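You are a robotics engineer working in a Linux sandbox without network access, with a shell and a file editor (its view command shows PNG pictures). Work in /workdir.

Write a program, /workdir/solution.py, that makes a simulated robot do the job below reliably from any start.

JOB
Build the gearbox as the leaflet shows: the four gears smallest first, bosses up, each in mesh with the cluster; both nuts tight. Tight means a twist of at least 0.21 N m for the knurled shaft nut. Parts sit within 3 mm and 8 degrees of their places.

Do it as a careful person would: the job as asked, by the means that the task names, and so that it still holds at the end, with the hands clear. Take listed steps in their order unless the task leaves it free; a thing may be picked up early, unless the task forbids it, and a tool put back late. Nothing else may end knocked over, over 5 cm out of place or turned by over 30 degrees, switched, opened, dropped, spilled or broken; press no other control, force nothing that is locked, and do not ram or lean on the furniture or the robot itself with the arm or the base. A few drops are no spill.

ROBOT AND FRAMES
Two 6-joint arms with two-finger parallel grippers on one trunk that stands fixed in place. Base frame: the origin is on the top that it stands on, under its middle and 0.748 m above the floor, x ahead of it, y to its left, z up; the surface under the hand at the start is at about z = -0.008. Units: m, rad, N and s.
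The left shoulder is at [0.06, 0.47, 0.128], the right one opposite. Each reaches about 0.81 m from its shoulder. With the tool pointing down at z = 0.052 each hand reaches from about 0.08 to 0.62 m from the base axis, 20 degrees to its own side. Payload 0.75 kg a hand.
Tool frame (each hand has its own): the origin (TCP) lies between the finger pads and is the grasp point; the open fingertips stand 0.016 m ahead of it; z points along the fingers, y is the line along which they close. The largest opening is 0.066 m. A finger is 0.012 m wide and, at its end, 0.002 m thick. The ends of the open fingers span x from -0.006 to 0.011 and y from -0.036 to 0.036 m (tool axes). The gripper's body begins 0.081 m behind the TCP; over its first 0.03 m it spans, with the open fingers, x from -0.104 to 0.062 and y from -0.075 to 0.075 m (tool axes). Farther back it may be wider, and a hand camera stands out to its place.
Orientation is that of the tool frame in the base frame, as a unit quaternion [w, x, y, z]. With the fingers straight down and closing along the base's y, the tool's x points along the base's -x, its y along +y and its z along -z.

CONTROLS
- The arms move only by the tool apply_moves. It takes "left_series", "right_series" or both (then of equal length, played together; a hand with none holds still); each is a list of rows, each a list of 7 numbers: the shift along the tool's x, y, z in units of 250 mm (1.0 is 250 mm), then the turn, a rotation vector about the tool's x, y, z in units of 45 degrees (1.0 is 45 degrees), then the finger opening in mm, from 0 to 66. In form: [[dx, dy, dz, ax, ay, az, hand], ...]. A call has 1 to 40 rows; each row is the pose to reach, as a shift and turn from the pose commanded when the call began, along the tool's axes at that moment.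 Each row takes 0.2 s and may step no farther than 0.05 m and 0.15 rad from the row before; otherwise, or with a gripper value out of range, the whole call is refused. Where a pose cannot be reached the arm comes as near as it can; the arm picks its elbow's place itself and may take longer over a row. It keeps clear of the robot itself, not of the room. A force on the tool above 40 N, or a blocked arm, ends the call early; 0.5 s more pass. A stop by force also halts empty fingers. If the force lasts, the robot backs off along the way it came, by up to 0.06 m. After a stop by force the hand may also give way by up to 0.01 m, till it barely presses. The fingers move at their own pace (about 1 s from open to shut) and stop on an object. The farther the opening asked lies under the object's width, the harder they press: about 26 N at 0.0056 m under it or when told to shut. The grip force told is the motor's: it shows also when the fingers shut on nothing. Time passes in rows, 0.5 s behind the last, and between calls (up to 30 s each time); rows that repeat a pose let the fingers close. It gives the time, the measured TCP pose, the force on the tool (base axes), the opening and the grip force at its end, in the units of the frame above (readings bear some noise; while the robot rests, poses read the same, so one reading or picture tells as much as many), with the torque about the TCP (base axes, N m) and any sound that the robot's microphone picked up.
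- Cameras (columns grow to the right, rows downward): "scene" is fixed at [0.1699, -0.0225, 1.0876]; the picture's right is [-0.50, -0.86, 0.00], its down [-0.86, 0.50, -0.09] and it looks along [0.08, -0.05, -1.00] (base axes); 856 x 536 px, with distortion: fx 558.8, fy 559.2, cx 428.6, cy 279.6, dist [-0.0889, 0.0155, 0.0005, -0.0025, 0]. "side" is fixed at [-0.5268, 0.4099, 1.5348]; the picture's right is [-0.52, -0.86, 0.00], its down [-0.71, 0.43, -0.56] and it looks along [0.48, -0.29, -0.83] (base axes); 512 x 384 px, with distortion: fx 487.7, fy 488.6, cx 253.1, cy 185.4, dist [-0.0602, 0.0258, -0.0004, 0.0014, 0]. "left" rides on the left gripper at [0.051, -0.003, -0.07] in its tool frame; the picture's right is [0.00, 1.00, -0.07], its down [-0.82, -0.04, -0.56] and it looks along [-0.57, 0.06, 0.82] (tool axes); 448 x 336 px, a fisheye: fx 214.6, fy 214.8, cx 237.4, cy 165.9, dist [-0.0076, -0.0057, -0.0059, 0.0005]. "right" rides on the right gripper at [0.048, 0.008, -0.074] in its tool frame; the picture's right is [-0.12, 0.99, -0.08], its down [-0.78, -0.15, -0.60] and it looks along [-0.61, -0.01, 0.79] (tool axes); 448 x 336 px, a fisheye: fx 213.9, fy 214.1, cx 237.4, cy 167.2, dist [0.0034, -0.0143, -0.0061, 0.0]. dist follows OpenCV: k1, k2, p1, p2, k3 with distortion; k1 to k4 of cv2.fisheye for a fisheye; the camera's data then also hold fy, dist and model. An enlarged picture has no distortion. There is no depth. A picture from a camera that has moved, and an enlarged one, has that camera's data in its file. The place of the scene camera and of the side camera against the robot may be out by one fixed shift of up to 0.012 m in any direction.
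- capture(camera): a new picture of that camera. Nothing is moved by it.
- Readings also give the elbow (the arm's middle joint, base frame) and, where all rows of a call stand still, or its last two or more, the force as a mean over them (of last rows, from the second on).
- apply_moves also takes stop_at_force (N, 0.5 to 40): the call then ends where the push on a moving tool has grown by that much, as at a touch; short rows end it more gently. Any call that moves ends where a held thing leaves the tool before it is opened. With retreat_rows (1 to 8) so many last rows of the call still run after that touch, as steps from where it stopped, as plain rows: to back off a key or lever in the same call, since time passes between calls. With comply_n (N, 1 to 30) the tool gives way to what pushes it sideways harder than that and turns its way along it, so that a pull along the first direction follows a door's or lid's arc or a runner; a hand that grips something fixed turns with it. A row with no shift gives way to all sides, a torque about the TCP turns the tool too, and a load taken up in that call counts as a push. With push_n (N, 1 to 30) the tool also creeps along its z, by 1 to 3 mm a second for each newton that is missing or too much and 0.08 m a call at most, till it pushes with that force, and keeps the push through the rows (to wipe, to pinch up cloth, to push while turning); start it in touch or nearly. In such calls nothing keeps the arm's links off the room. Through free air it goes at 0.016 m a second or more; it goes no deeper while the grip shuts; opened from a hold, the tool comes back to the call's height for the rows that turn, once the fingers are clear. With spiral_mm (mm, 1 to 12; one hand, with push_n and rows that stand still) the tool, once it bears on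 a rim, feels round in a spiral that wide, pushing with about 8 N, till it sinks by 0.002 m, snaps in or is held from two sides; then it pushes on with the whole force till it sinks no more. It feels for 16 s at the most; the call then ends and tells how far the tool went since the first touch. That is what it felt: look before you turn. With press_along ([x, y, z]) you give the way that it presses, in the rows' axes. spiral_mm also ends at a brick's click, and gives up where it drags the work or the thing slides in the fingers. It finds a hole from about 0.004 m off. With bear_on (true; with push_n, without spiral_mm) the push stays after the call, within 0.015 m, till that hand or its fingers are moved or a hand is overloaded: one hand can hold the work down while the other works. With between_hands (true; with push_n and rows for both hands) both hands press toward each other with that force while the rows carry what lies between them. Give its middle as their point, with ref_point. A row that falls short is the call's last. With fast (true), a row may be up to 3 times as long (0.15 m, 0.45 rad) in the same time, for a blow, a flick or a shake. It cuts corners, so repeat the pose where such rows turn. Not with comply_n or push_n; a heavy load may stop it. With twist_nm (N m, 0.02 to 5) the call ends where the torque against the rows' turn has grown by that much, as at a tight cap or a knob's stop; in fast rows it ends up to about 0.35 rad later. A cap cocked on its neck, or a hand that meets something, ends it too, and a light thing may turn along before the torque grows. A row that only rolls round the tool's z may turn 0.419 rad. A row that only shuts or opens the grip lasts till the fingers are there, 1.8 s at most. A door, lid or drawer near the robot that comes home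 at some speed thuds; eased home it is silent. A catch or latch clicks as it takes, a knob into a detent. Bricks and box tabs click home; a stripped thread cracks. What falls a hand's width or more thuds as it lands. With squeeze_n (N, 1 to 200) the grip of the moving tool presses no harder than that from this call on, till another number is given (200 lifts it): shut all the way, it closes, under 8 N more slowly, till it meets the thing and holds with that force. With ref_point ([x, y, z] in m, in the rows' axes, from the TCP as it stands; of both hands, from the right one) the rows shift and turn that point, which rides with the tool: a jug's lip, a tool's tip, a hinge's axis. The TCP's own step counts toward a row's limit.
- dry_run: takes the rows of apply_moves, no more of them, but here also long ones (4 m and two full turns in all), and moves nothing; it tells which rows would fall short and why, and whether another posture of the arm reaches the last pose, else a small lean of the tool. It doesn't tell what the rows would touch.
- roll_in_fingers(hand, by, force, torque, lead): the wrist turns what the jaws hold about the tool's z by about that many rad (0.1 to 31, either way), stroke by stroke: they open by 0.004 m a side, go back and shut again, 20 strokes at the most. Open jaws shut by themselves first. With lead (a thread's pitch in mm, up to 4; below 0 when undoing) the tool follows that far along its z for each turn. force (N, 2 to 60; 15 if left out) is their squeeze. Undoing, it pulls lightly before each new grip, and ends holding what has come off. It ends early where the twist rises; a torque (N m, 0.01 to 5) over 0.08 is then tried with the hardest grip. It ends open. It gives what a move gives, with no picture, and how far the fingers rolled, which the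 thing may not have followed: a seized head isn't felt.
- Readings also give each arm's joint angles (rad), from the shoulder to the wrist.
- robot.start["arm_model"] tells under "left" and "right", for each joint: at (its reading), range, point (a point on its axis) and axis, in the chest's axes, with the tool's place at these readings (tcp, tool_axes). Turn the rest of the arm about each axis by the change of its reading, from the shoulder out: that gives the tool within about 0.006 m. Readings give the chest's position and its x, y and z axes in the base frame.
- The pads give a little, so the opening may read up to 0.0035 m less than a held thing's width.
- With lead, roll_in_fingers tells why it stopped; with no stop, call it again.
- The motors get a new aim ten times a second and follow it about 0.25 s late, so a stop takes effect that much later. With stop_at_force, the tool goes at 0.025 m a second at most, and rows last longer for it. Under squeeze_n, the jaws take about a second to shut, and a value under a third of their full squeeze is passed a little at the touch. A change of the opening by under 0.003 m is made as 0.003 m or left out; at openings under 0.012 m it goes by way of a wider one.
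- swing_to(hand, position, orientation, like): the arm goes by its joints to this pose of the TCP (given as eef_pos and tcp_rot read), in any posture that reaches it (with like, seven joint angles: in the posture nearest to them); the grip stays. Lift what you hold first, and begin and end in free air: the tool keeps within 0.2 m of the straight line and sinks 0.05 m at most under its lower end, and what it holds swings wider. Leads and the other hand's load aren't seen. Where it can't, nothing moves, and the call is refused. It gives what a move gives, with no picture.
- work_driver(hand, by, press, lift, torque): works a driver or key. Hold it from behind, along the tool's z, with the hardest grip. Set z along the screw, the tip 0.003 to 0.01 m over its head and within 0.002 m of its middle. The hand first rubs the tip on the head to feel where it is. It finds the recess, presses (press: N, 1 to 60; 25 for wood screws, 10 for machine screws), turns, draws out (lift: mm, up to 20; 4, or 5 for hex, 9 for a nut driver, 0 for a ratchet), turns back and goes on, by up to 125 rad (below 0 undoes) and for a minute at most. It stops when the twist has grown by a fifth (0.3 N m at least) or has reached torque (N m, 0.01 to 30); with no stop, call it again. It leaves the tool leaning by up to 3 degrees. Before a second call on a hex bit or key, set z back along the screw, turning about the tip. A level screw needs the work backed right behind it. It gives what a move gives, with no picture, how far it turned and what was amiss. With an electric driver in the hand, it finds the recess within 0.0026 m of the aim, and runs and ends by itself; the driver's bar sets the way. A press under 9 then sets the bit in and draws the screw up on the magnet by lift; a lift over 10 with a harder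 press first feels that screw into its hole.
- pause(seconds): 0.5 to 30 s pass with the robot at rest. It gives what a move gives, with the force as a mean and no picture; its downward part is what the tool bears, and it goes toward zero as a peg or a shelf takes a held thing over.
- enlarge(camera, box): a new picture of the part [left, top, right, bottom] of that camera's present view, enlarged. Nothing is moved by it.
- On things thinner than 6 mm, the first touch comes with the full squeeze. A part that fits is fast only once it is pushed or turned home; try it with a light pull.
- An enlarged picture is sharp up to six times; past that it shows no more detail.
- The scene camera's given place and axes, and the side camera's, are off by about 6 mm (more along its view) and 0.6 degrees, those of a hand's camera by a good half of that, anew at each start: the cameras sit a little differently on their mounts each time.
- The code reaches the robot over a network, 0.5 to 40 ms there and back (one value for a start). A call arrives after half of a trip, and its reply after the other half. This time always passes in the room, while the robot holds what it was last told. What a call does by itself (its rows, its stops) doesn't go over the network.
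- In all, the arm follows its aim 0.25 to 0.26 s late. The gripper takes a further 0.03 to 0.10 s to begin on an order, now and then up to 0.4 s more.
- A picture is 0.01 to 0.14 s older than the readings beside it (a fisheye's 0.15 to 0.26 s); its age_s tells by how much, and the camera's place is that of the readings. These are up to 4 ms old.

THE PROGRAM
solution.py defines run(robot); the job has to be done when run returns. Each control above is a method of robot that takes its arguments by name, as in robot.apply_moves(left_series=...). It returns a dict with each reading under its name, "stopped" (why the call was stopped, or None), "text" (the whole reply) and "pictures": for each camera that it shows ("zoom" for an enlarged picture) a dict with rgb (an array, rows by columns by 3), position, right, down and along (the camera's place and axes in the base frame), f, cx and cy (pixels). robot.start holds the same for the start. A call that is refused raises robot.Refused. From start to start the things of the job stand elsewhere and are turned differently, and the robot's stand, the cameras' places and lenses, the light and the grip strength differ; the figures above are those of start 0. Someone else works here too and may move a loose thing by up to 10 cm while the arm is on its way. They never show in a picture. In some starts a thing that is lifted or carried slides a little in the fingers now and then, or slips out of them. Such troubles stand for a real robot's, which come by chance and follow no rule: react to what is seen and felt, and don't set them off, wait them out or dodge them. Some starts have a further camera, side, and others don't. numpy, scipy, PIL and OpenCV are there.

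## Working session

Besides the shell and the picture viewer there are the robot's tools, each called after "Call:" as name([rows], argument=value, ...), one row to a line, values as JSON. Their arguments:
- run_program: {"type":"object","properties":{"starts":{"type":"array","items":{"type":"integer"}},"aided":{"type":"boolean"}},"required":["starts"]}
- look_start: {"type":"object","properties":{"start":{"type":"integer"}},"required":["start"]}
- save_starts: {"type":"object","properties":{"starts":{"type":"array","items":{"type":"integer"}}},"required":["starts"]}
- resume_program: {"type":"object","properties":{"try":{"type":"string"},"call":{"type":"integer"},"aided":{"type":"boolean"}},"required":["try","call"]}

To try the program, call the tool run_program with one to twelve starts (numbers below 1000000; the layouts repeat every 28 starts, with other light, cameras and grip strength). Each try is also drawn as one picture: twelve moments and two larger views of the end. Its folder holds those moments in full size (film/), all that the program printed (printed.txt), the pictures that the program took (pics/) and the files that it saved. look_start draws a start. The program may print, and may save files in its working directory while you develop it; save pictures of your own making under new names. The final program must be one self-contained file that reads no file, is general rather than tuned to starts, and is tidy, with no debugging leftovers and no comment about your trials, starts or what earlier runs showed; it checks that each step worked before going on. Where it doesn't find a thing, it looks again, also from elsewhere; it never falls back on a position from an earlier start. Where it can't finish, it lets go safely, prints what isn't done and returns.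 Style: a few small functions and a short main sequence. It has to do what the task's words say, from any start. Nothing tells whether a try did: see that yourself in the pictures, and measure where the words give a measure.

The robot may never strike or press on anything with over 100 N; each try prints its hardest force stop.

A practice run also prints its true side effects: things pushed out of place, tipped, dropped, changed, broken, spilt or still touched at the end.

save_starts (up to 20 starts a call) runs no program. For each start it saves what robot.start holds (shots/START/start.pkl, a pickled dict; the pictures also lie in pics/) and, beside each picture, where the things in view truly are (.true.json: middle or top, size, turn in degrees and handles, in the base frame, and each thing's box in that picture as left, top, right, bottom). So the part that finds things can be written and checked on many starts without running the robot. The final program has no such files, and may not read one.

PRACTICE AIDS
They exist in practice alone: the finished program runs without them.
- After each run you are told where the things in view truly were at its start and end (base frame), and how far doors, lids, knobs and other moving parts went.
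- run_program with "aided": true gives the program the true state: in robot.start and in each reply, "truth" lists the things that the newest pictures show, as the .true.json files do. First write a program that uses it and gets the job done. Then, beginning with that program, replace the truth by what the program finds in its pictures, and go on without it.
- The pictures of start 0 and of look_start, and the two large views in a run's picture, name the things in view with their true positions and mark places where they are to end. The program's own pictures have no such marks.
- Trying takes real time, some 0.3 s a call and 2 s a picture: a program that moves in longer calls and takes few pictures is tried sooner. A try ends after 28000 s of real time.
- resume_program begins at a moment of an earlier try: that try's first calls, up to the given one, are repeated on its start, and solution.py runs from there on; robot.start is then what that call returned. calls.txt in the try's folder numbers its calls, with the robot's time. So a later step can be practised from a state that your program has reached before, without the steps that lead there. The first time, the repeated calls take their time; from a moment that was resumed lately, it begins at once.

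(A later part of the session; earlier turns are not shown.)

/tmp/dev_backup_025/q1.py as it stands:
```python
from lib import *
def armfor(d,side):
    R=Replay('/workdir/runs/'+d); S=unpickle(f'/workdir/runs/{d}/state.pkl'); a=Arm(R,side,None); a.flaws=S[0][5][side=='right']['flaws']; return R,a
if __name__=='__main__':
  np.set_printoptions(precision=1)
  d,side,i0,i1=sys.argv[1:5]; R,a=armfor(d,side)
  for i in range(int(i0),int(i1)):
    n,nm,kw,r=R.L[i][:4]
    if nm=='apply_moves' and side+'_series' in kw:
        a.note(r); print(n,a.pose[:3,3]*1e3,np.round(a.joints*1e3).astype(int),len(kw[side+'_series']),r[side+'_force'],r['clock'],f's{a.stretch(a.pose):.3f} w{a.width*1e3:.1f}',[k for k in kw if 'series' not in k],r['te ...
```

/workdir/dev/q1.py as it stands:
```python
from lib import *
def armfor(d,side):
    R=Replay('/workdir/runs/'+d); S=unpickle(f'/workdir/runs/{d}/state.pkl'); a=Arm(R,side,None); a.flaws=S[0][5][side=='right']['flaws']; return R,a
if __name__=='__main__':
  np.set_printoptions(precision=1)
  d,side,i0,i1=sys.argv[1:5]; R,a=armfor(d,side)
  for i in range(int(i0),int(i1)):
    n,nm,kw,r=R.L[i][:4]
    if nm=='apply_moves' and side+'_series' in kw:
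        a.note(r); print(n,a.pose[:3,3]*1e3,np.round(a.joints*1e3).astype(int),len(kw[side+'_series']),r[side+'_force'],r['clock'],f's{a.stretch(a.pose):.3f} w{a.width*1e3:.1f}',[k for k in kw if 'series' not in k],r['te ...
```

```bash
cd /workdir/dev && cat p4_plan.py
```

```text
# ---------------------------------------------------------------- the kit, and where its parts are

@dataclass(eq=False)
class Part:
    name: str
    shape: Shape
    shaft: float           # its place along the plate,
    seat: float            # the height of its seat
    holder: float = 0      # and of the holder it comes on, in nominal millimetres
    pose: np.ndarray = None
    lost_at: np.ndarray = None
    grip: object = None    # the grip that it was last held with
    held: np.ndarray = None  # its pose in the tool frame when the fingers closed
    tried: tuple = ()      # grips that did not get it up
    threaded: bool = False
    tight: bool = False

    def lose(self):
        self.pose, self.lost_at, self.threaded = None, self.pose, False


PLATE_MIDDLE, PLATE_HALF = (-2, 0, 0), (120, 69, 14)


def leaflet_order():
    return [Part('bronze washer', WASHER, THIN, 22, HOLDER_TOP), Part('spacer collar', COLLAR, THICK, 22),
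            Part('gear cluster', CLUSTER, THIN, 25), Part('smallest gear', gear(37), THICK, 36),
            Part('small gear', gear(41), THICK, 54), Part('large gear', gear(45), THICK, 72),
            Part('largest gear', gear(48), THICK, 90), Part('black shim', SHIM, THICK, 108, HOLDER_TOP),
            Part('bridge', BRIDGE, 0, 111), Part('first nut', NUT, THICK, 123), Part('second nut', NUT, THIN, 123)]


def distances(mask, cell):
    """Signed distance from the marked cells of a map."""
    outside, inside = (cv2.distanceTransform(np.uint8(side), cv2.DIST_L2, 5) for side in (~mask, mask))
    return (outside - inside) * cell


def beside(points, bodies):
    """The level distance from each point to each body."""
    return norm(points[..., None, :2] - bodies[:, :2], axis=-1) - bodies[:, 2]


class Kit:
    """The base plate, the parts and what else is on the bench. unit is the length of a nominal millimetre."""
    CELL = 3

    def __init__(self, bench):
        self.bench, self.parts, self.unit = bench, leaflet_order(), MM
        self.plate, self.holder, self.first_colour = None, None, bench.colour

    def on_shaft(self, shaft, height):
        return self.plate @ frame(np.array([shaft, 0, height]) * self.unit)

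    def search_bench(self, view, shape, unit, height, pitch):
        low, high = np.array(self.bench.LOW), np.array(self.bench.HIGH)
        plane = frame([*(low + high) / 2, self.bench.z + height * unit])
        yaws = [0] if shape.round else np.arange(0, np.pi, 2 * pitch / (shape.radius * MM))
        return Search(view, shape, unit, plane, (high - low) / 2 - 0.07, pitch, yaws)

    def spot_plate(self):
        finds = [(self.search_bench(self.bench.view, PLATE, unit, 0, 4 * MM).best(), unit)
                 for unit in np.arange(0.91, 1.05, 0.03) * MM]
        sighting, unit = max(finds, key=lambda find: find[0].score)
        self.plate, growth = fit_edges([self.bench.view], LANDMARKS * unit, sighting.pose,
                                       [3 * MM, 3 * MM, 0, 0, 0, 2 * DEG, 0.02])
        self.unit = unit * growth
        log('plate', sighting.score, self.plate[:3, 3] * 1e3, heading(self.plate[:3, 0]) / DEG, self.unit)  #D

    def measure_plate(self, views):
        """Finds out which shaft is the thick one, the kit's size and the exact place of the plate."""
        ways_round = self.plate, self.plate @ frame((-4.4 * self.unit, 0, 0), UP * np.pi)
        finds = [(search_together(views, SHAFTS, unit, plate, 8 * MM, 0.6 * MM).best(), unit)
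                 for plate, unit in product(ways_round, self.unit * np.arange(0.94, 1.05, 0.006))]
        sighting, unit = max(finds, key=lambda find: find[0].score)
        if sighting.score < 0.15:
            raise Setback('the shafts are not to be seen')
        self.plate, growth = fit_edges(views, LANDMARKS * unit, sighting.pose, [MM, MM, 0.1 * MM, 0, 0, DEG, 0.005])
        self.unit = unit * growth
        log('shafts', np.round(np.reshape([f[0].score for f in finds], (2, -1)).max(1) * 100), f'{unit * 1e3:.3f} {self.unit * 1e3:.3f}', self.plate[:3, 3] * 1e3, gap(sighting.pose, self.plate) * 1e3)  #D

    def spot(self, part, views, heights, decoys=()):
        """The best match for a part in some views: not on a decoy or a sure part, and best near where it was lost."""
        finds = []
        taken = [(other.pose, other.shape, 0.8 * (other.shape.small and not other.threaded))
                 for other in self.parts if other.pose is not None]
        taken += [(self.on_shaft(THICK, 95), COLLAR, 0)] + [(decoy, part.shape, 0) for decoy in decoys]
        for view, height in product(views, heights):
            search, weight = self.search_bench(view, part.shape, self.unit, height, MM), 1 - height / 1000
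            for pose, shape, doubt in taken:
                apart = search.apart(pose, shape.height)
                weight = weight * np.select([apart < 10 * MM, apart < shape.radius * self.unit], [0.8 * doubt, 0.8], 1)
            if part.lost_at is not None:
                weight = weight * np.where(search.apart(part.lost_at, 0) < 0.13, 1, 0.7)
            elif height == part.holder > 0:
                weight = weight * np.where(self.holder is None or search.apart(self.holder, 3) < 60 * MM, 1.4, 0.9)
            finds.append(search.best(weight))
        return best_of(finds)

    def spot_parts(self):
        """Looks for all the parts in the scene picture, the big and unmistakable ones first."""
        for part in sorted(self.parts, key=lambda part: -round(part.shape.radius)):
            sighting = self.spot(part, [self.bench.view], {0, part.holder})
            part.pose = sighting.pose if sighting.score > 0.52 else None
            if part.holder and self.holder is None:
                self.holder = part.pose
            log('spot', part.name, f'{sighting.score:.2f}', sighting.pose[:3, 3] * 1e3)  #D

    def claim(self, part):
        """Any other loose part that was thought to lie where this one does has to be looked for again."""
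        for other in self.parts:
            loose = other is not part and other.pose is not None and not other.threaded
            if loose and norm(gap(other.pose, part.pose)[:2]) < 15 * MM:
                other.pose = None

    def map_clutter(self):
        """Maps how far each place is from what is neither bare wood nor a part, and from big things like the leaflet.

        Bare wood is a stretch without steps in colour, seams aside, in which the hand cameras have matched the grain.
        """
        cell, every = self.CELL * MM, np.s_[::self.CELL, ::self.CELL]
        seamless = cv2.morphologyEx(blur(self.bench.colour, 0.7), cv2.MORPH_CLOSE, np.ones((7, 7)))
        steps = cv2.morphologyEx(seamless, cv2.MORPH_GRADIENT, np.ones((5, 5))).max(2) > 0.16
        count, stretches = cv2.connectedComponents(np.uint8(distances((steps | ~self.bench.seen)[every], cell) > 7 * MM))
        matched = np.bincount(self.read_map(stretches, self.bench.wood), minlength=count)
        bare = (matched > 10 + 0.003 * np.bincount(stretches.ravel()))[stretches] & (stretches > 0)
        self.spots, self.steps = self.bench.grid[every], steps[every]
        clutter = (distances(~bare, cell) < -13 * MM) & (beside(self.spots, self.bodies(self.parts)).min(-1) > 3 * MM)
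        self.to_clutter = distances(clutter, cell) - 4 * MM
        cores = (self.to_clutter < -60 * MM) & (norm(self.spots - self.plate[:3, 3], axis=2) > 0.13)
        self.to_tall = np.maximum(distances(cores, cell) - 85 * MM, self.to_clutter)

    def newcomers(self, part):
        """Places near where a part was lost at which something unknown has turned up since the first picture."""
        change = blur(self.bench.colour - self.first_colour, 1)[::self.CELL, ::self.CELL]
        changed = norm(change - np.median(change, (0, 1)), axis=2) > 0.2
        unknown = self.steps & (beside(self.spots, self.bodies(self.parts)).min(-1) > 12 * MM)
        novelty = blur(np.float32(changed & unknown & (abs(self.spots[..., 1]) < 0.55)), part.shape.radius / 5)
        novelty /= 1 + norm(self.spots - part.lost_at[:3, 3], axis=2) / 0.4
        if self.holder is not None:
            novelty[norm(self.spots - self.holder[:3, 3], axis=2) < 85 * MM] /= 2
        for _ in range(3):
            place = self.spots[np.unravel_index(novelty.argmax(), novelty.shape)]
            log('  newcomer', f'{novelty.max():.2f}', place * 1e3)  #D
            if novelty.max() > 0.2:
                yield place
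            novelty *= norm(self.spots - place, axis=2) > 2 * part.shape.radius * MM

    def bodies(self, parts):
        """Rows of x, y, radius and top for the shafts and some parts; a toothed one is a wheel and a hub."""
        posts = [(self.on_shaft(shaft, 0), 8, STUD_TOP) for shaft in (THIN, THICK)]
        for pose, shape in ((part.pose, part.shape) for part in parts if part.pose is not None):
            posts += [(pose, 25 if shape.teeth else shape.radius, shape.height)]
            posts += [(pose, shape.radius, height) for height in shape.teeth[:1]]
        return np.array([(*pose[:2, 3], radius * self.unit, pose[2, 3] + height * self.unit)
                         for pose, radius, height in posts])

    def around(self, part):
        return self.bodies(other for other in self.parts if other is not part)

    def built_before(self, part):
        earlier = self.parts[:self.parts.index(part)]
        return self.bodies(replace(other, pose=self.on_shaft(other.shaft, other.seat)) for other in earlier)

    def read_map(self, values, points):
        cells = np.round((points[..., :2] - self.bench.LOW) / (self.CELL * MM)).astype(int)
        return values[tuple(np.moveaxis(np.clip(cells, 0, np.array(values.shape) - 1), -1, 0))]

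    def to_plate(self, points):
        return (abs(apply(inv(self.plate), points) / self.unit - PLATE_MIDDLE) - PLATE_HALF).max(-1).min() * self.unit

    def crowding(self, points, bodies):
        """A cost for points of the hand that come near known bodies, low clutter or tall things."""
        known = min(np.maximum(beside(points, bodies), points[:, None, 2] - bodies[:, 3]).min(), to_trunk(points))
        plate, height = self.to_plate(points), points[:, 2] - self.bench.z
        low = np.clip(6 * MM - np.maximum(self.read_map(self.to_clutter, points), height - 55 * MM), 0, 12 * MM).mean()
        tall = (self.read_map(self.to_tall, points) + 0.2 * height).min()
        return (3 * max(0, 15 * MM - known) + 4 * max(0, 8 * MM - plate) + 4 * low + max(0, 15 * MM - tall) / 2) / MM


# ---------------------------------------------------------------- choosing an arm and a grip

LEANS = [(tilt * DEG, 0) for tilt in range(-30, 31, 10)]
SKEWED_LEANS = [(tilt * DEG, skew * DEG) for tilt, skew in product((-30, 0, 30), (-40, -25, 25, 40))]
STEEPEST = -35 * DEG, 40 * DEG
HOVER = 45 * MM
RELAY_COST = 25


@dataclass
class Grip:
    """How an arm holds a part: the angles of pointing_down, the skew of the pads to flat sides, and the awkwardness."""
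    arm: Arm
    tilt: float
    skew: float
    yaw: float = 0.0
    cost: float = np.inf

    def tool(self, kit, shape, pose):
        """A nut is held on the axis of the wrist, anything else in the middle of the pads or at their lower corner."""
        yaw = self.yaw if shape.round else self.yaw + wrap(heading(pose[:3, 0]) + self.skew - self.yaw, np.pi)
        across = 0.7 * MM if shape is NUT else np.interp(self.tilt / DEG, (-20, 0, 20), (0.5, 2.5, 5.5)) * MM
        standing = frame(pose[:3, 3], np.cross(UP, pose[:3, 2]))
        return standing @ pointing_down(UP * shape.tips * kit.unit, yaw, self.tilt) @ frame((-across, 0, -FINGERTIP))

    def righting(self, shape, pose):
        """By how much the tilt can be changed to turn a fallen part upright."""
        forward = np.sign(np.cos(self.yaw - heading(pose[:3, 0])))
        return np.clip(self.tilt + forward * shape.slant, *STEEPEST) - self.tilt

    def opening(self, kit, shape):
        return WIDE_OPEN if self.skew else shape.width * kit.unit + 14 * MM


def easiest(grips):
    return sorted((grip for grip in grips if grip.cost < np.inf), key=lambda grip: grip.cost)


def best_grip(kit, hold, part, pose, rise, bodies):
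    """A hold, turned to the yaw at which it best takes a part at a pose and can also raise it from there."""
    arm, grips = hold.arm, []
    bearing = heading(pose[:3, 3] - arm.shoulder)
    aligned = heading(pose[:3, 0]) + hold.skew
    yaws = bearing + np.arange(-135, 136, 15) * DEG if part.shape.round else (aligned, aligned + np.pi)
    hand = hand_points(hold.opening(kit, part.shape))
    for grip in (replace(hold, yaw=yaw) for yaw in yaws):
        tool, roll = grip.tool(kit, part.shape, pose), abs(wrap(grip.yaw - bearing))
        stretch = max(arm.stretch(tool), arm.stretch(raised(tool, rise)))
        if stretch < 0.985 and roll < 155 * DEG and 0.25 < arm.wrist_bend(tool) < 2.1:
            strain = 20 * abs(grip.tilt) + 100 * abs(grip.skew) + 2 * roll
            strain += np.interp(stretch, (0.92, 0.955, 0.985), (0, 5, 28))
            strain += 200 * max(0, min(part.shape.slant - 30 * DEG, 75 * DEG) - abs(grip.righting(part.shape, pose)))
            failures = sum(old.arm is arm and abs(wrap(old.yaw - grip.yaw)) < 25 * DEG for old in part.tried)
            grip.cost = kit.crowding(apply(tool, hand), bodies) + strain + 8 * failures * (pose is part.pose)
            grips.append(grip)
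    for (margin, risk), grip in product(((13 * MM, 0), (3 * MM, 40)), easiest(grips)):
        if arm.clears_itself(grip.tool(kit, part.shape, pose), margin):
            return replace(grip, cost=grip.cost + risk)
    return replace(hold, cost=np.inf)


def holds_of(arms, shape):
    more = SKEWED_LEANS if shape is BRIDGE else [(tilt, 0) for tilt in STEEPEST if shape.slant]
    return [Grip(arm, *lean) for arm, lean in product(arms, LEANS + more)]


def bench_grip(kit, hold, part, pose, obstacles=Kit.around):
    return best_grip(kit, hold, part, pose, HOVER + 10 * MM, obstacles(kit, part))


def easiest_take(kit, arms, part, obstacles):
    grips = (bench_grip(kit, hold, part, part.pose, obstacles) for hold in holds_of(arms, part.shape))
    return min(grips, key=lambda grip: grip.cost)


def lowest_hold(part):
    """How far down its shaft a part can be carried before the stud meets the palm, in nominal millimetres."""
    return max(part.seat, STUD_TOP - 89 - part.shape.tips)


def shaft_grip(kit, hold, part):
    if hold.skew or hold.tilt < 0 or hold.tilt and part.shape is NUT:
        return replace(hold, cost=np.inf)
    other_shafts = kit.bodies([])[[part.shaft != THIN, part.shaft != THICK]]
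    rise = (STUD_TOP + 15 - lowest_hold(part)) * kit.unit
    return best_grip(kit, hold, part, kit.on_shaft(part.shaft, lowest_hold(part)), rise, other_shafts)


def free_spots(kit, part, arm):
    """Bare places on the bench that have room for a part, and how much room."""
    spots = kit.spots[::7, ::7].reshape(-1, 3)
    room = np.minimum(kit.read_map(kit.to_clutter, spots), beside(spots, kit.around(part)).min(1))
    room -= part.shape.radius * kit.unit
    usable = (room > 5 * MM) & (abs(spots[:, 0] - 0.27) < 0.2) & (norm(spots[:, :2], axis=1) > NEAR_TRUNK + 10 * MM)
    usable &= norm((abs(spots) - abs(arm.shoulder))[:, :2], axis=1) > NEAR_FOOT + 10 * MM
    return spots[usable], room[usable]


def relays(kit, part, takes, mounts):
    """Plans in which a part is set down and gripped anew, by the same hand or by the other."""
    spots, room = free_spots(kit, part, takes[0].arm)
    tightness = np.maximum(0, 25 - room / MM)
    reach = np.max([norm(spots - grips[0].arm.shoulder, axis=1) for grips in (takes, mounts)], axis=0)
    for index in np.argsort(np.maximum(reach, 0.45) + 4 * MM * tightness)[:25]:
        spot = frame(spots[index], UP * heading(kit.plate[:3, 0]))
        onward = min(bench_grip(kit, mount, part, spot).cost + mount.cost for mount in mounts)
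        for take in takes[:5]:
            leave = bench_grip(kit, take, part, spot)
            yield take.cost + leave.cost + tightness[index] + RELAY_COST + onward, take, leave, spot


def plan(kit, arms, part):
    """The grip to take a part with, the grip to deliver it with, and a spot if it has to be set down on the way."""
    holds = holds_of(arms, part.shape)
    takes = [bench_grip(kit, hold, part, part.pose) for hold in holds]
    mounts = [shaft_grip(kit, hold, part) for hold in holds]
    plans = [(take.cost + mount.cost, take, mount, None) for take, mount in zip(takes, mounts)]
    if easiest(takes) and easiest(mounts) and min(entry[0] for entry in plans) > RELAY_COST:
        plans += relays(kit, part, easiest(takes), easiest(mounts))
    cost, take, deliver, spot = min(plans, key=lambda entry: entry[0])
    log('plan', part.name, f'{cost:.0f} ({take.cost:.0f} {deliver.cost:.0f})', take.arm.side, np.array([take.tilt, take.skew, take.yaw, deliver.yaw]) / DEG, None if spot is None else spot[:2, 3] * 1e3)  #D
    if cost == np.inf:
        raise Setback('it is out of reach')
    return take, deliver, spot


def way_aside(kit, part):
    """The grip, the part and a near, free spot at which a held part can be set down."""
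    arm = part.grip.arm
    spots, room = free_spots(kit, part, arm)
    way = norm(spots - arm.pose[:3, 3], axis=1) + norm(spots - arm.shoulder, axis=1)
    poses = [frame(spot, UP * yaw_of(arm.pose)) for spot in spots[np.argsort(way - 4 * np.minimum(room, 25 * MM))[:25]]]
    return min(((bench_grip(kit, part.grip, part, pose), part, pose) for pose in poses), key=lambda way: way[0].cost)
```

```bash
cd /workdir/dev && sed -n 1,280p p5_job.py
```

```text
# ---------------------------------------------------------------- looking with the hands

SEATED = 2.5 * MM
SLANTS = [np.zeros(3)] + [level_way(way * DEG) * slant * DEG for slant in (12, 24) for way in range(0, 360, 45)]
LOOKOUTS = [(0.17, 0.08), (0.13, 0.25), (0.40, 0.10), (0.40, 0.32), (0.30, 0.50), (0.19, 0.63)]


def look_round(arm, place, radius):
    """Views of a place from three sides, taken high over it."""
    bearing, views = heading(place - arm.shoulder), []
    arm.opening = WIDE_OPEN
    for turn, tilt in ((-60, 10), (0, 0), (70, 10)):
        yaw = bearing + turn * DEG
        arm.travel(arm.lifted(pointing_down(place - 25 * MM * level_way(yaw), yaw, tilt * DEG)))
        views.append(arm.close_up(place, radius))
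    return views


def look_out(kit, arm):
    """Views of the bench on an arm's own side."""
    views = []
    for x, y in LOOKOUTS:
        place = np.array([x, y * arm.outward, kit.bench.z])
        arm.travel(arm.lifted(pointing_down(place + UP * 0.22, heading(place - arm.shoulder), -10 * DEG)))
        views.append(arm.close_up(place, 0.17))
    return views


def examine(kit, arm, shape, sighting):
    """The pose of a part, at some height along the line of a sighting and at some slant; None if it is not there."""
    lid = frame(UP * shape.height * kit.unit)
    top = sighting.pose @ lid
    highest = 130 if norm(gap(kit.plate, top)[:2]) < 0.1 else 45
    tops = [meet_level(sighting.eye, top[:3, 3] - sighting.eye, kit.bench.z + (shape.height + rise) * kit.unit)
            for rise in range(0, highest, 5)]
    views = look_round(arm, tops[len(tops) // 2], (shape.radius + 15 + highest / 3) * kit.unit)
    yaws = heading(top[:3, 0]) + (np.zeros(1) if shape.round else np.arange(-6, 7, 2) * DEG)
    best = best_of(search_together(views, shape, kit.unit, frame(place, slant) @ inv(lid), 6 * MM, 0.9 * MM, yaws)
                   .best(1 - 0.2 * norm(slant)) for place, slant in product(tops, SLANTS))
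    fitted, _ = fit_edges(views, apply(inv(lid), shape.edges(kit.unit)), best.pose @ lid,
                          [2 * MM, 2 * MM, 3 * MM, 5 * DEG, 5 * DEG, 2 * DEG, 0])
    best.pose = fitted @ inv(lid)
    log('  examine', f'{best.score:.2f}', best.pose[:3, 3] * 1e3, best.pose[:2, 2] / DEG, [shot(f'examine{i}', v, apply(best.pose, shape.edges(kit.unit))) for i, v in enumerate(views)])  #D
    if best.pose[2, 3] < kit.bench.z + 3.5 * MM:
        best.pose = frame([*best.pose[:2, 3], kit.bench.z], UP * heading(best.pose[:3, 0]))
    return best.pose if best.score > 0.47 and not mistaken(kit, views, shape, best.pose) else None


def mistaken(kit, views, shape, pose):
    """Whether another kind of part, on the bench or its holder, explains better what was taken for a small one."""
    eye, top, fits = views[0].pose[:3, 3], apply(pose, UP * shape.height * kit.unit), [(0.45, shape)]
    if shape.slant or not shape.small or kit.to_plate(top * [1, 1, 0] + UP * kit.bench.z) < 0:
        return False
    for rival, height in {(part.shape, height) for part in kit.parts for height in (0, part.holder)}:
        place = meet_level(eye, top - eye, kit.bench.z + (height + rival.height) * kit.unit)
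        if abs(place[2] - top[2]) < 6 * MM:
            plane = frame(place - UP * rival.height * kit.unit)
            fits.append((search_together(views, rival.plain(), kit.unit, plane, 3 * MM, 0.4 * MM).best().score, rival))
    log('  rivals', [f'{s.radius}:{x:.2f}' for x, s in fits[1:]])  #D
    return max(fits, key=lambda fit: fit[0])[1] is not shape


def find_fallen(kit, arms, part):
    """Looks where something has turned up, and notes the part's pose and shape if it has fallen over there."""
    shapes = [Fallen(part.shape, slant) for slant in np.arange(0, 140, 15) * DEG]
    for place in kit.newcomers(part):
        views = look_round(nearest(arms, place), place + UP * 10 * MM, (part.shape.radius + 35) * kit.unit)
        supports = [frame(place + UP * rise * kit.unit) for rise in ((0, 10, 22) if kit.to_plate(place) < 0 else [0])]
        best = best_of(search_together(views, shape, kit.unit, support @ frame(turn=UP * yaw) @ frame(-shape.middle * MM),
                                       18 * MM, 0.7 * MM).best()
                       for shape, support, yaw in product(shapes, supports, np.arange(0, 360, 8) * DEG))
        log('  fallen', f'{best.score:.2f} {best.shape.slant / DEG:.0f}', best.pose[:3, 3] * 1e3, [shot(f'fallen{i}', v, apply(best.pose, best.shape.seen_from(v, best.pose, kit.unit).edges(kit.unit))) for i, v in enumerate(views)])  #D
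        if best.score > 0.37 and best.shape.slant > 35 * DEG:
            part.pose, part.shape = best.pose, best.shape
        if best.score > 0.55 or part.pose is not None:
            return


def find_standing(kit, arms, part):
    """Examines what is most like a part: in the scene picture, and then in the views of each hand."""
    decoys = []
    for scout in (None, *arms):
        views = look_out(kit, scout) if scout else [kit.bench.view]
        for _ in range(3):
            sighting = kit.spot(part, views, (0, 20, HOLDER_TOP) if scout else (0, HOLDER_TOP, 70, 105), decoys)
            log('  candidate', f'{sighting.score:.2f}', sighting.pose[:3, 3] * 1e3)  #D
            if sighting.score < 0.28:
                break
            part.pose = examine(kit, nearest(arms, sighting.pose[:3, 3]), part.shape, sighting)
            if part.pose is not None:
                return
            decoys.append(sighting.pose)
    raise Setback('it is nowhere to be seen')


def find(kit, arms, part):
    for arm in arms:
        arm.park()
    part.shape = part.shape.standing()
    kit.bench.photograph()
    kit.map_clutter()
    if part.shape.drums and part.lost_at is not None:
        find_fallen(kit, arms, part)
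    if part.pose is None:
        find_standing(kit, arms, part)
    kit.claim(part)


def inspect(kit, arm, part):
    """Measures the place of a part under the hand."""
    view = arm.close_up(apply(part.pose, UP * part.shape.height / 2 * kit.unit), part.shape.radius * kit.unit + 15 * MM)
    shape = part.shape.plain().seen_from(view, part.pose, kit.unit)
    yaws = [0] if shape.round else np.arange(-20, 21, 2) * DEG
    sighting = Search(view, shape, kit.unit, part.pose, 15 * MM, 0.5 * MM, yaws).best()
    edges = shape.edges(kit.unit)
    fitted, _ = fit_edges([view], edges, sighting.pose, [MM, MM, 0, 0, 0, 2 * DEG, 0])
    log('  inspect', f'{sighting.score:.2f}', gap(part.pose, fitted)[:2] * 1e3, shot('inspect', view, apply(fitted, edges)))  #D
    if sighting.score < (0.33 if part.shape.slant else 0.44) or mistaken(kit, [view], part.shape, fitted):
        part.lose()
        raise Setback('it is not where it was seen')
    part.pose = fitted
    if part.shape is NUT and hub_shows(view, kit.unit, fitted):
        part.shape = Fallen(NUT, np.pi)
        raise Setback('it lies upside down')


def behind_fingers(arm, view, points):
    """Which points the fingers hide in a hand's view."""
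    eye, points = apply(inv(arm.pose), view.pose[:3, 3]), apply(inv(arm.pose), points)
    hidden = np.zeros(len(points), bool)
    for side, depth in product((-1, 1), (0, 3 * MM, 6 * MM, 15 * MM, 30 * MM)):
        share = (side * (arm.width / 2 + depth) - eye[1]) / (points[:, 1] - eye[1] + 1e-9)
        x, _, z = (eye + share[:, None] * (points - eye)).T
        back = FINGERTIP + MM - z
        hidden |= (0 < share) & (share < 1.05) & (back > max(0, 2 * depth - 12 * MM)) & (abs(x - 3 * MM) < 6 * MM + back / 4)
    return hidden


def at_likeliest_depth(seen, expected, eye):
    """A pose moved along the line of sight, to the middle one of the depths told by its size, height and level place."""
    ray, other = seen[:3, 3] - eye, expected[:3, 3] - eye
    log('  depth', (np.array([other[2] / ray[2], norm(other[:2]) / norm(ray[:2])]) - 1) * norm(ray) * 1e3)  #D
    return frame(ray * (np.median([1, other[2] / ray[2], norm(other[:2]) / norm(ray[:2])]) - 1)) @ seen


def sense_grip(kit, grip, part):
    """The pose of the held part in the tool frame."""
    arm, shape, upright = grip.arm, part.shape.plain(), frame(turn=UP * grip.yaw)
    feel(kit, arm, part.shape)
    meant = arm.pose @ inv(grip.tool(kit, part.shape, upright)) @ upright
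    view = arm.close_up(apply(meant, UP * (shape.height * 0.7 - 2) * kit.unit), (shape.radius + 9) * kit.unit)
    shape, pivot = shape.seen_from(view, meant, kit.unit), frame(UP * (shape.height - 4) * kit.unit)
    sway = 12 if part.shape in (CLUSTER, BRIDGE) else 0
    sighting = best_of(Search(view, shape, kit.unit, meant @ pivot @ frame(UP * slide * MM, (0, lean * DEG, 0)) @ inv(pivot),
                              np.array([9, 3]) * MM, (0.6 if sway else 0.35) * MM).best(1 - abs(slide) / 150)
                       for slide in np.arange(-9, 5, 3 if sway else 1.5) for lean in np.arange(-sway, sway + 1, 1.5))
    edges = shape.edges(kit.unit)
    edges = edges[~behind_fingers(arm, view, apply(sighting.pose, edges[:, 0]))]
    fitted, _ = fit_edges([view], apply(inv(pivot), edges), sighting.pose @ pivot,
                          [2 * MM, 1 * MM, 2 * MM, sway / 24 * DEG, sway / 4 * DEG, 2 * DEG, 0])
    pose = at_likeliest_depth(fitted, arm.pose @ part.held @ pivot, view.pose[:3, 3]) @ inv(pivot)
    log('  held', f'{sighting.score:.2f} w {(arm.width - shape.width * kit.unit) * 1e3:.1f}', (untwist(inv(meant) @ pose) * [1e3, 1e3, 1e3, 57.3, 57.3, 57.3])[:5 if sway else 3], shot('held', view, apply(pose, edges)))  #D
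    if sighting.score < 0.3:
        raise Setback('it sits askew in the fingers')
    return inv(arm.pose) @ pose @ frame(turn=UP * -untwist(inv(meant) @ pose)[5] * shape.round)


def sense_plate(kit, arm, view, screen=None, radius=0.0):
    """By how much the plate seems shifted to an arm in its present posture; a held disc may screen a part of it."""
    top = kit.on_shaft(0, STUD_TOP)
    edges = apply(kit.plate, LANDMARKS * kit.unit)
    edges, eye = edges[~behind_fingers(arm, view, edges[:, 0])], view.pose[:3, 3]
    if screen is not None:
        edges = edges[norm(meet_level(eye, edges[:, 0] - eye, screen[2]) - screen, axis=1) > radius]
    edges = apply(inv(top), edges)
    fitted, _ = fit_edges([view], edges, top, [0.4 * MM, 0.4 * MM, 0.4 * MM, 0.1 * DEG, 0.1 * DEG, 0.1 * DEG, 0])
    log('  plate', gap(top, fitted)[:3] * 1e3, shot('plate', view, apply(fitted, edges)))  #D
    return fitted @ inv(top)


def spot_on_shaft(kit, view, part):
    """The sighting of a part that is level or, failing that, cocked anywhere on its shaft; None if it is not there."""
    seat = kit.on_shaft(part.shaft, part.seat)
    shape, rises = part.shape.plain().seen_from(view, seat, kit.unit), np.arange(0, STUD_TOP + 3 - part.seat, 3)
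    if part.shape is SHIM and ring_shows(view, kit.unit, seat, BOSS_RING, 2 * MM) > 0.5:
        return None
    for slants in (SLANTS[:1], SLANTS):
        sighting = best_of(Search(view, shape, kit.unit, seat @ frame(UP * rise * kit.unit, slant), 4 * MM, 0.6 * MM)
                           .best(1 - rise / 400 - 0.2 * norm(slant)) for rise, slant in product(rises, slants))
        log('  on shaft', f'{sighting.score:.2f}', shot('seat', view, apply(sighting.pose, shape.edges(kit.unit))))  #D
        if sighting.score > (0.38 if part.shape.bossed or part.shape is NUT else 0.26):
            return sighting
    return None


def sense_seat(kit, part):
    """Looks at a part on its shaft from the side, and notes its pose. Tells whether it sits on its seat."""
    grip, arm, seat = part.grip, part.grip.arm, kit.on_shaft(part.shaft, part.seat)
    back = level_way(grip.yaw) * (55 - 70 * np.sin(grip.tilt)) * MM
    arm.opening = WIDE_OPEN
    arm.travel(arm.lifted(pointing_down(seat[:3, 3] - back, grip.yaw, grip.tilt)))
    shift = sense_plate(kit, arm, arm.picture())
    view = arm.close_up(kit.on_shaft(part.shaft, (part.seat + STUD_TOP) / 2)[:3, 3], 70 * MM)
    view.pose = inv(shift) @ view.pose
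    sighting = spot_on_shaft(kit, view, part)
    if not sighting:
        part.pose = seat
        part.lose()
        raise Setback('it is not on its shaft')
    ray, meant = (apply(pose, UP * part.shape.height * kit.unit) - sighting.eye for pose in (sighting.pose, seat))
    miss = ray * norm(meant[:2]) / norm(ray[:2]) - meant
    log('  seat', f'{sighting.score:.2f}', miss * 1e3)  #D
    part.pose = raised(seat, miss[2])
    return norm(miss) < SEATED * (1.6 if part.shape in (WASHER, COLLAR, NUT) else 1)


# ---------------------------------------------------------------- handling

def feel(kit, arm, shape):
    if abs(arm.width - shape.width * kit.unit + 1.3 * MM) > 2.7 * MM:
        raise Setback('it is not between the fingers')


def take_hold(kit, grip, part):
    arm, shape = grip.arm, part.shape
    deepest = kit.bench.z + (4 * abs(grip.tilt) - 3) * MM
    tool = raised(grip.tool(kit, shape, part.pose), max(0, deepest - part.pose[2, 3] - shape.tips * kit.unit))
    arm.grip(grip.opening(kit, shape))
    clearance = (shape.height - shape.tips + 6) * kit.unit
    arm.descend(frame((part.pose[:3, 2] - UP) * clearance) @ arm.above(tool, clearance), 1.7 * MM)
    if shape.tips < 0:
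        arm.move(tool, stride=0.003, touching=True)
    else:
        arm.descend(tool, 1.7 * MM)
    log('  at grip', gap(arm.pose, tool)[:3] * 1e3)  #D
    arm.grip(0)
    if shape is NUT and not grip.tilt and arm.width > shape.width * kit.unit - 1.8 * MM:
        arm.grip(grip.opening(kit, shape))  # caught by two ridges, it would turn in the fingers
        arm.roll(np.pi / 8)
        arm.grip(0)
    if not (grip.skew and arm.holding):
        feel(kit, arm, shape)


def let_go(kit, arm):
    """Opens the fingers a little and draws the hand up, clear of the studs where it is near them."""
    arm.grip(min(max(arm.width, 20 * MM) + 12 * MM, WIDE_OPEN) if arm.opening == 0 else arm.opening)
    arm.hanging = 0
    to_top = gap(arm.pose, kit.on_shaft(0, STUD_TOP + 35))
    arm.move(arm.above(arm.pose, max(to_top[2], 5 * MM) if norm(to_top[:2]) < 60 * MM else HOVER), stride=0.02)


def pick_up(kit, grip, part):
    arm, part.grip, part.tried = grip.arm, grip, (*part.tried, grip)
    arm.opening = WIDE_OPEN
    arm.travel(arm.above(grip.tool(kit, part.shape, part.pose), HOVER))
    inspect(kit, arm, part)
    take_hold(kit, grip, part)
    part.held, part.pose, part.tried = inv(arm.pose) @ part.pose, None, ()
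    arm.hanging = max(0, part.shape.standing().tips) * kit.unit
    arm.move(arm.above(arm.pose, HOVER))


def set_down(kit, grip, part, spot):
    arm, tool = grip.arm, grip.tool(kit, part.shape, spot)
    tool = raised(tool, max(0, -part.shape.tips) * kit.unit)
    arm.travel(raised(tool, HOVER))
    arm.descend(raised(tool, 14 * MM), 3 * MM)
    arm.move(raised(tool, -2 * MM), stride=0.003, touching=True)
    part.pose = frame(spot[:3, 3], UP * yaw_of(tool))
    let_go(kit, arm)


def set_upright(kit, arms, part):
    """Takes a fallen part with the hand leaning one way, and sets it down with the hand leaning the other way."""
    grip = easiest_take(kit, arms, part, Kit.around)
    log('upright', f'{grip.cost:.0f}', grip.arm.side, np.array([grip.tilt, grip.yaw, grip.righting(part.shape, part.pose)]) / DEG)  #D
    if grip.cost == np.inf:
```

```bash
cd /workdir/dev && sed -n 281,545p p5_job.py; cat rec.py
```

```text
        raise Setback('it is out of reach')
    turned = replace(grip, tilt=grip.tilt + grip.righting(part.shape, part.pose))
    pick_up(kit, grip, part)
    part.grip, part.shape = turned, part.shape.standing()
    set_down(kit, *way_aside(kit, part))
    part.lose()


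def sink(arm, held, seat, goal, shape):
    """Lowers the held part along its shaft to a height over its seat. Tells whether it got there.

    Where it catches it is lifted a little and turned by part of a tooth, and, unless it is teeth that catch, jiggled.
    Pressing down drives the hand away from its shoulder, so the jiggle's middle lies a little inward.
    """
    def at(height, aside=(0, 0, 0)):
        return frame(aside + UP * max(height, goal - 3 * MM)) @ seat @ inv(held)

    catches, inward = 0, level_way(heading(arm.shoulder - seat[:3, 3])) * MM
    while True:
        height = gap(seat, arm.pose @ held)[2]
        if height < goal + (2.2 if shape.bossed or shape is NUT else 2.2 + min(catches, 3)) * MM:
            return True
        if catches == 14:
            return False
        arm.move(at(height - 11 * MM), stride=0.006, touching=True)
        offset = gap(seat, arm.pose @ held)[:3]
        log('  sink', f'{max(height * 1e3 - 11, goal * 1e3 - 3):.0f}', offset * 1e3, '' if offset[2] < max(goal + 2.2 * MM, height - 3.5 * MM) else 'caught')  #D
        if offset[2] < height - 9 * MM:
            seat = frame(np.r_[offset[:2] * max(0, 1 - 2 * MM / norm(offset[:2])), 0]) @ seat
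        if offset[2] < max(goal + 2.2 * MM, height - 3.5 * MM):
            continue
        catches, height, asides = catches + 1, offset[2], [np.zeros(3)]
        if shape.bossed:
            seat = seat @ frame(turn=UP * (0.38 if catches % 3 else -0.62) * 2 * np.pi / shape.teeth[1])
        if height > 9 * MM or not shape.bossed:
            star = [level_way(catches + corner * 6 * np.pi / 7) * (1.5 + (catches - 1) % 3) * MM for corner in range(7)]
            asides = 1.2 * inward + (asides + star + asides)
        arm.move(at(height + 6 * MM), *(at(height - 6 * MM, aside) for aside in asides), stride=0.003, touching=True)
        log('  hop', gap(seat, arm.pose @ held)[:3] * 1e3)  #D


def slide_down(kit, part, held, seat):
    """Takes a part that is held on or over its shaft as far down as the hand can follow, and lets it go."""
    arm = part.grip.arm
    lowest = THREAD_TOP if part.shape is NUT else lowest_hold(part) + (6 if part.shape is SHIM else 0)
    if not sink(arm, held, seat, (lowest - part.seat) * kit.unit, part.shape):
        raise Setback('it catches on its shaft')
    if part.shape is NUT:
        arm.roll(STROKE / 2 - max(0, arm.rolled), 0.25, twist_nm=0.15)
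    let_go(kit, arm)


def enter(kit, part, held, top):
    """Centres the held part over the first narrow place of its way down, and takes it straight past that place.

    Returns the stud's top on the line taken. A part that a catch there would twist in the fingers is lifted off again.
    """
    arm, mouth = part.grip.arm, top
    if part.shape.bossed or part.shape is COLLAR:
        arm.descend(raised(top, 6 * MM) @ inv(held), 1.7 * MM, held[:3, 3])
        mouth = raised(top, (SHOULDER - STUD_TOP) * kit.unit)
    arm.descend(raised(mouth, 6 * MM) @ inv(held), 0.6 * MM, held[:3, 3])
    top, mouth = (raised(arm.pose @ held, gap(arm.pose @ held, pose)[2]) for pose in (top, mouth))
    arm.move(raised(mouth, -8 * MM) @ inv(held), stride=0.008, touching=True)
    log('  enter', gap(mouth, arm.pose @ held)[:3] * 1e3, f'{arm.stretch(arm.pose):.2f}')  #D
    if part.shape in (WASHER, COLLAR, CLUSTER) and gap(arm.pose @ held, mouth)[2] < 4 * MM:
        arm.move(raised(top, 15 * MM) @ inv(held))
        raise Setback('it does not go on its shaft')
    return top


def thread_on(kit, grip, part):
    arm, tool = grip.arm, grip.tool(kit, part.shape, kit.on_shaft(part.shaft, STUD_TOP))
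    arm.travel(raised(tool, 20 * MM))
    part.grip, part.threaded = grip, True
    held = sense_grip(kit, grip, part)
    shift = sense_plate(kit, arm, arm.picture(), apply(arm.pose @ held, UP * 5 * MM), (part.shape.radius + 4) * kit.unit)
    top = frame((shift @ kit.on_shaft(part.shaft, STUD_TOP))[:3, 3], UP * yaw_of(tool))
    top = enter(kit, part, held, top)
    slide_down(kit, part, held, raised(top, (part.seat - STUD_TOP) * kit.unit))


def reseat(kit, part):
    """Grips a part that stands too high on its shaft and takes it farther down."""
    arm, tool = part.grip.arm, part.grip.tool(kit, part.shape, kit.on_shaft(part.shaft, STUD_TOP))
    if gap(part.pose, kit.on_shaft(part.shaft, lowest_hold(part)))[2] > SEATED:
        raise Setback('it is off its seat, and too low to be gripped')
    arm.travel(raised(tool, 15 * MM))
    take_hold(kit, part.grip, part)
    standing = frame(part.pose[:3, 3], UP * yaw_of(tool))
    seat = frame(kit.on_shaft(part.shaft, part.seat)[:3, 3], UP * yaw_of(tool))
    slide_down(kit, part, inv(arm.pose) @ standing, seat)


STROKE = 4.4
TIGHT = 0.27


def pinch_axis(kit, arm, tips, width, roll, squeeze):
    """Closes the fingers round a place on a shaft's axis, with the last joint at a given angle."""
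    def centred():
        return pointing_down(tips[:3, 3], yaw_of(arm.pose)) @ frame((-0.7 * MM, 0, -FINGERTIP))

    arm.grip(width * kit.unit + 18 * MM)
    for rolled in (False, True, True, True):
        if norm(gap(arm.pose, centred())[:3] * [1, 1, 0.7]) > (1.6 if rolled else 4) * MM:
            arm.move(centred(), stride=0.01)
        if not rolled:
            arm.roll(roll - arm.rolled)
    log('  pinch', gap(arm.pose, centred())[:3] * 1e3)  #D
    arm.grip(0, squeeze)


def over_shaft(kit, arms, part):
    top = kit.on_shaft(part.shaft, STUD_TOP + 35)[:3, 3]
    arm = nearest(arms, top)
    arm.travel(pointing_down(top, heading(top - arm.shoulder)))
    return arm


def square_up(kit, arms, part):
    """Pinches a ring from two sides. That frees a cocked collar, and centres the shim on the boss that it lies on."""
    arm, height = over_shaft(kit, arms, part), gap(kit.plate, part.pose)[2] / kit.unit
    tips, squeeze = (part.seat - 4, 10) if part.shape is SHIM else (max(height, lowest_hold(part) + 2), 200)
    for roll in (-0.8, 0.8):
        pinch_axis(kit, arm, kit.on_shaft(part.shaft, tips), part.shape.width, roll, squeeze)
    let_go(kit, arm)


def screw_down(kit, arms, part):
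    """Runs a nut down with a light grip; where it stalls, turns it slowly with the hardest grip until it is tight."""
    arm, tips, stalled = over_shaft(kit, arms, part), kit.on_shaft(part.shaft, part.seat + 6), False
    for _ in range(18):
        pinch_axis(kit, arm, tips, NUT.width, -0.6 if stalled else -STROKE / 2, 200 if stalled else 15)
        feel(kit, arm, NUT)
        if stalled and all('torque' in arm.roll(angle, 0.03, twist_nm=TIGHT) for angle in (1.0, 0.6)):
            part.tight = True
            break
        stalled = not stalled and bool(arm.roll(STROKE, 0.25, twist_nm=0.15))
        log('  stroke', f'{arm.rolled:.1f} w {arm.width * 1e3:.1f}', gap(tips, arm.pose)[:2] * 1e3)  #D
    log('  tight', f'{arm.rolled:.2f} w {arm.width * 1e3:.1f}', gap(tips, arm.pose)[:2] * 1e3, arm.robot.last[arm.side + '_ft_torque'], arm.robot.last[arm.side + '_finger_force'])  #D
    let_go(kit, arm)


# ---------------------------------------------------------------- the job

def make_room(kit, arms, part):
    """Moves a part aside if the gears would box it in before its turn comes. Tells whether it can stay where it is."""
    if part.pose is None or part.shape.slant:
        return True
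    now, later = (easiest_take(kit, arms, part, obstacles) for obstacles in (Kit.around, Kit.built_before))
    log('room', part.name, f'{now.cost:.0f} {later.cost:.0f}', now.arm.side, np.array([now.tilt, now.yaw]) / DEG)  #D
    if later.cost <= now.cost + RELAY_COST:
        return True
    pick_up(kit, now, part)
    set_down(kit, *way_aside(kit, part))
    return False


def advance(kit, arms, part):
    """Takes the next step with a part. Tells whether it is seen to be in its place."""
    if part.threaded:
        if sense_seat(kit, part) and (part.tight or part.shape is not NUT):
            return True
        if part.shape is NUT:
            screw_down(kit, arms, part)
        elif part.shape in (COLLAR, SHIM):
            square_up(kit, arms, part)
        else:
            reseat(kit, part)
    elif part.pose is None:
        find(kit, arms, part)
    elif part.shape.slant:
        set_upright(kit, arms, part)
    else:
        take, deliver, spot = plan(kit, arms, part)
        pick_up(kit, take, part)
        if spot is None:
            thread_on(kit, deliver, part)
        else:
            set_down(kit, deliver, part, spot)
    return False


def free_hand(kit, arm, part):
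    """After a setback: sets a part that hangs in the hand down on a free spot; anything else is let go where it is."""
    arm.grip(0)
    depth = gap(arm.pose, kit.on_shaft(part.shaft, STUD_TOP))[2] if part.threaded else -np.inf
    well_on = depth + part.shape.tips * kit.unit > 0
    on_bare_shaft = depth > -FINGERTIP and arm.width < part.shape.width * kit.unit - 5 * MM
    if arm.holding and part.pose is None and not (well_on or on_bare_shaft):
        part.threaded = False
        set_down(kit, *way_aside(kit, part))
        return
    if not part.threaded:
        part.pose, part.lost_at = None, frame([*arm.pose[:2, 3], kit.bench.z])
    let_go(kit, arm)


def persevere(task, kit, arms, part):
    """Takes a task's steps with a part until it is done, and starts afresh from where it is after each setback."""
    setbacks = []
    for step in range(25):
        try:
            for arm in arms:
                if arm.opening == 0:
                    free_hand(kit, arm, part)
            if step > 20 or len(setbacks) > 7:
                break
            if task(kit, arms, part):
                return
        except (Setback, kit.bench.robot.Refused) as setback:
            setbacks.append(str(setback))
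            log('SETBACK', str(setback)[:70], [arm.pose[:3, 3] * 1e3 for arm in arms if not arm.parked])  #D
    raise Setback(': '.join([f'the {part.name} could not be put in its place', *setbacks[-1:]]))


def survey(bench, arms):
    """Calibrates the arms and finds the plate and the parts."""
    for arm in arms:
        arm.park()
    bench.photograph()
    calibrate(bench, arms)
    kit = Kit(bench)
    kit.spot_plate()
    kit.measure_plate(look_round(nearest(arms, kit.plate[:3, 3]), kit.on_shaft(0, 70)[:3, 3], 0.1))
    kit.spot_parts()
    kit.map_clutter()
    return kit


def withdraw(arms):
    """Takes the hands clear of the work."""
    for arm in arms * 3:
        with suppress(Setback, arm.robot.Refused):
            if arm.opening == 0:
                arm.grip(WIDE_OPEN)
            arm.park()


def run(robot):
    robot = Rec(robot)  #D
    bench = Bench(robot)
    arms = left, right = Arm(robot, 'left', bench), Arm(robot, 'right', bench)
    left.other, right.other = right, left
    missing = [part.name for part in leaflet_order()]
    try:
        kit = survey(bench, arms)
        checkpoint('survey', kit, arms)  #D
        for part in kit.parts:
            with suppress(Setback):
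                persevere(make_room, kit, arms, part)
        for part in kit.parts:
            checkpoint(part.name, kit, arms)  #D
            persevere(advance, kit, arms, part)
            missing.remove(part.name)
        print('The gearbox is built.')
    except (Setback, robot.Refused) as setback:
        print(f'Stopped: {setback}. Not done: {", ".join(missing)}.')
    withdraw(arms)
    log('END', missing, robot.clock, __import__('resource').getrusage(0).ru_maxrss // 1024, 'MB'); robot.capture(camera='scene')  #D

# ---- development recorder ----
import pickle as _pk, time as _tm, os as _os
np.set_printoptions(precision=1, suppress=True, linewidth=200)
_log = open('log.txt', 'w'); _state = {}
def log(*a): print(f"[{_state['rec'].n:3d}]" if _state else '', *a, file=_log, flush=True)
def shot(name, view, edges, size=360):
    """Overlay picture, and the view's pose for offline work."""
    _os.makedirs('ov', exist_ok=True); n = _state['rec'].n
    p = view.project(edges.mean(1)); k = size / max(view.size)
    im = cv2.resize(view.colour, None, fx=k * 2, fy=k * 2, interpolation=cv2.INTER_CUBIC).clip(0, 255).astype(np.uint8)
    for q in np.clip((p + .5) * k * 2 - .5, -99, 9999): cv2.circle(im, tuple((q * 16).astype(int).tolist()), 16, (0, 255, 0), -1, cv2.LINE_AA, 4)
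    cv2.imwrite(f'ov/{n:04d}_{name}.jpg', im[..., ::-1])
    with open('views.pkl', 'ab') as f: _pk.dump((n, name, view.pose), f)
    return ''
def checkpoint(name, kit, arms):
    log('=====', name, _state['rec'].clock)
    plain = lambda o: {k: v for k, v in o.__dict__.items() if isinstance(v, (float, int, bool, str, type(None))) or isinstance(v, np.ndarray) and v.size < 5e5}
    with open('state.pkl', 'ab') as f: _pk.dump((_state['rec'].n, name, plain(kit), plain(kit.bench), [plain(p) for p in kit.parts], [plain(a) for a in arms]), f)
class Rec:
    def __init__(s, robot):
        s._r, s.start, s.Refused, s.n, s.clock = robot, robot.start, robot.Refused, 0, 0
        s._f = open('calls.pkl', 'wb'); s._dump('start', {}, robot.start, 0); _state['rec'] = s
    def _dump(s, name, kw, r, dt):
        r = dict(r); r['pictures'] = {c: {k: v for k, v in p.items() if k != 'rgb'} for c, p in r.get('pictures', {}).items()}
        _pk.dump((s.n, name, kw, r, dt), s._f); s._f.flush()
    def __getattr__(s, name):
        def call(**kw):
            t = _tm.time(); s.n += 1
            try: r = getattr(s._r, name)(**kw)
            except s.Refused as e:
                s._dump(name, kw, {'refused': str(e)}, 0); log('REFUSED', name, e); raise
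            s._dump(name, kw, r, _tm.time() - t); s.last = r; s.clock = r.get('clock', s.clock)
            odd = {k: v for k, v in r.items() if v is not None and not k.startswith(('left_', 'right_', 'left joints', 'right joints', 'chest', 'text', 'pict', 'truth', 'clock', 'taken')) and 'times' not in k and not k.startswith(('stops so', 'stopped in'))}
            if odd and name != 'dry_run': log('   ..', name, odd)
            return r
        return call
```

```bash
cd /workdir/dev && cat q10.py; ls ../runs | tail -20; python q10.py 040_start74 | cut -c1-220 | head -60
```

```text
from q1 import *
np.set_printoptions(precision=2)
for d in sorted(glob.glob('/workdir/runs/'+sys.argv[1]+'*')):
    L=calls(d); o=[]
    for i,(n,nm,kw,r,_) in enumerate(L):
        if nm=='apply_moves' and kw.get('twist_nm',0)>0.2:
            s='left' if 'left_series' in kw else 'right'; b=L[i-1][3]
            o.append(f"{n}{s[0]} {abs(r[s+'_joint angles'][6]-b[s+'_joint angles'][6]):.2f}rad T{b[s+'_ft_torque'][2]:.2f}>{r[s+'_ft_torque'][2]:.2f} w{b[s+'_gripper_width']*1e3:.1f}>{r[s+'_gripper_width']*1e3:.1f} F{r[s+'_finger_force']:.0f} {'stop' if r['stopped'] else 'NO'}")
        if r.get('heard') and r['heard']!='thud': o.append(r['heard'])
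    print(d[-2:],' | '.join(o))
038_start32
038_start51
038_start55
038_start79
039_start107
039_start58
039_start59
039_start62
039_start65
039_start66
039_start83
039_start88
040_start68
040_start69
040_start70
040_start71
040_start72
040_start73
040_start74
040_start78
74 536r 0.98rad T0.03>0.29 w23.8>23.8 F20 NO | 544r 0.13rad T-0.03>0.00 w23.2>23.4 F20 stop | 545r 0.07rad T0.00>0.03 w23.4>23.8 F21 stop | 642r 0.99rad T0.04>0.12 w25.1>23.6 F21 NO | 657r 0.72rad T0.02>0.00 w25.1>24.3 F
```

```bash
cd /workdir && grep -h "hub" runs/039_*/log.txt runs/040_*/log.txt | awk '{printf "%s,%s ", $(NF-1), $NF}'; echo; grep -n "hub\|upright\|fallen\|SETBACK" runs/040_start69/log.txt | cut -c1-150
```

```text
0.01,0.06 0.03,0.02 0.03,0.02 0.03,0.03 0.03,0.03 0.00,0.01 0.02,0.01 0.02,0.02 0.02,0.04 0.01,0.03 0.04,0.04 0.03,0.05 0.01,0.02 0.03,0.03 0.03,0.06 0.04,0.05 0.01,0.10 0.02,0.02 0.02,0.03 0.04,0.03 0.01,0.03 0.75,0.44 0.00,0.00 0.03,0.03 0.38,0.30 0.02,0.04 0.01,0.01 0.03,0.03 0.00,0.00 0.05,0.03 0.05,0.04 0.04,0.03 0.03,0.03 0.02,0.05 0.01,0.03 0.07,0.05 0.02,0.02 0.01,0.06 0.01,0.01 0.07,0.06 0.05,0.04 0.03,0.03 
48:[275] SETBACK it does not go on its shaft [array([263.3, -97.6, 159.8])]
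64:[305] SETBACK it does not go on its shaft [array([264.3, -98.7, 168.8])]
72:[320] SETBACK stopped in row 12 (left hand): the held thing left the tool; the comma [array([219.6,  39.1, 187.3])]
82:[352] SETBACK it is not between the fingers [array([188.2, 111.4,  21.1])]
258:[659] SETBACK it is not where it was seen [array([ 214.3, -354.9,   77.5])]
358:[884]   hub 0.01 0.03
363:[889] SETBACK stopped in row 5 (right hand): the held thing left the tool; the comma [array([ 182.6, -222.4,   63.2])]
365:[911]   fallen 0.68 0 [ 146.2 -222.9    3.4] ['', '', '']
372:[923]   hub 0.75 0.44
373:[923] SETBACK it lies upside down [array([ 146.5, -221.4,   65.6])]
374:[923] upright 15 right [ 40.  100.6 -75. ]
382:[957]   fallen 0.43 90 [  89.5 -212.8    3.4] ['', '', '']
383:[957] upright 24 right [ 20.  84. -55.]
390:[989]   fallen 0.71 0 [  89.3 -166.3    3.4] ['', '', '']
397:[1001]   hub 0.00 0.00
440:[1095]   hub 0.03 0.03
445:[1101] SETBACK stopped in row 5 (right hand): the held thing left the tool; the comma [array([ 252.4, -492.1,  175.6])]
447:[1123]   fallen 0.74 0 [ 213.4 -480.1    3.4] ['', '', '']
454:[1237]   hub 0.38 0.30
```

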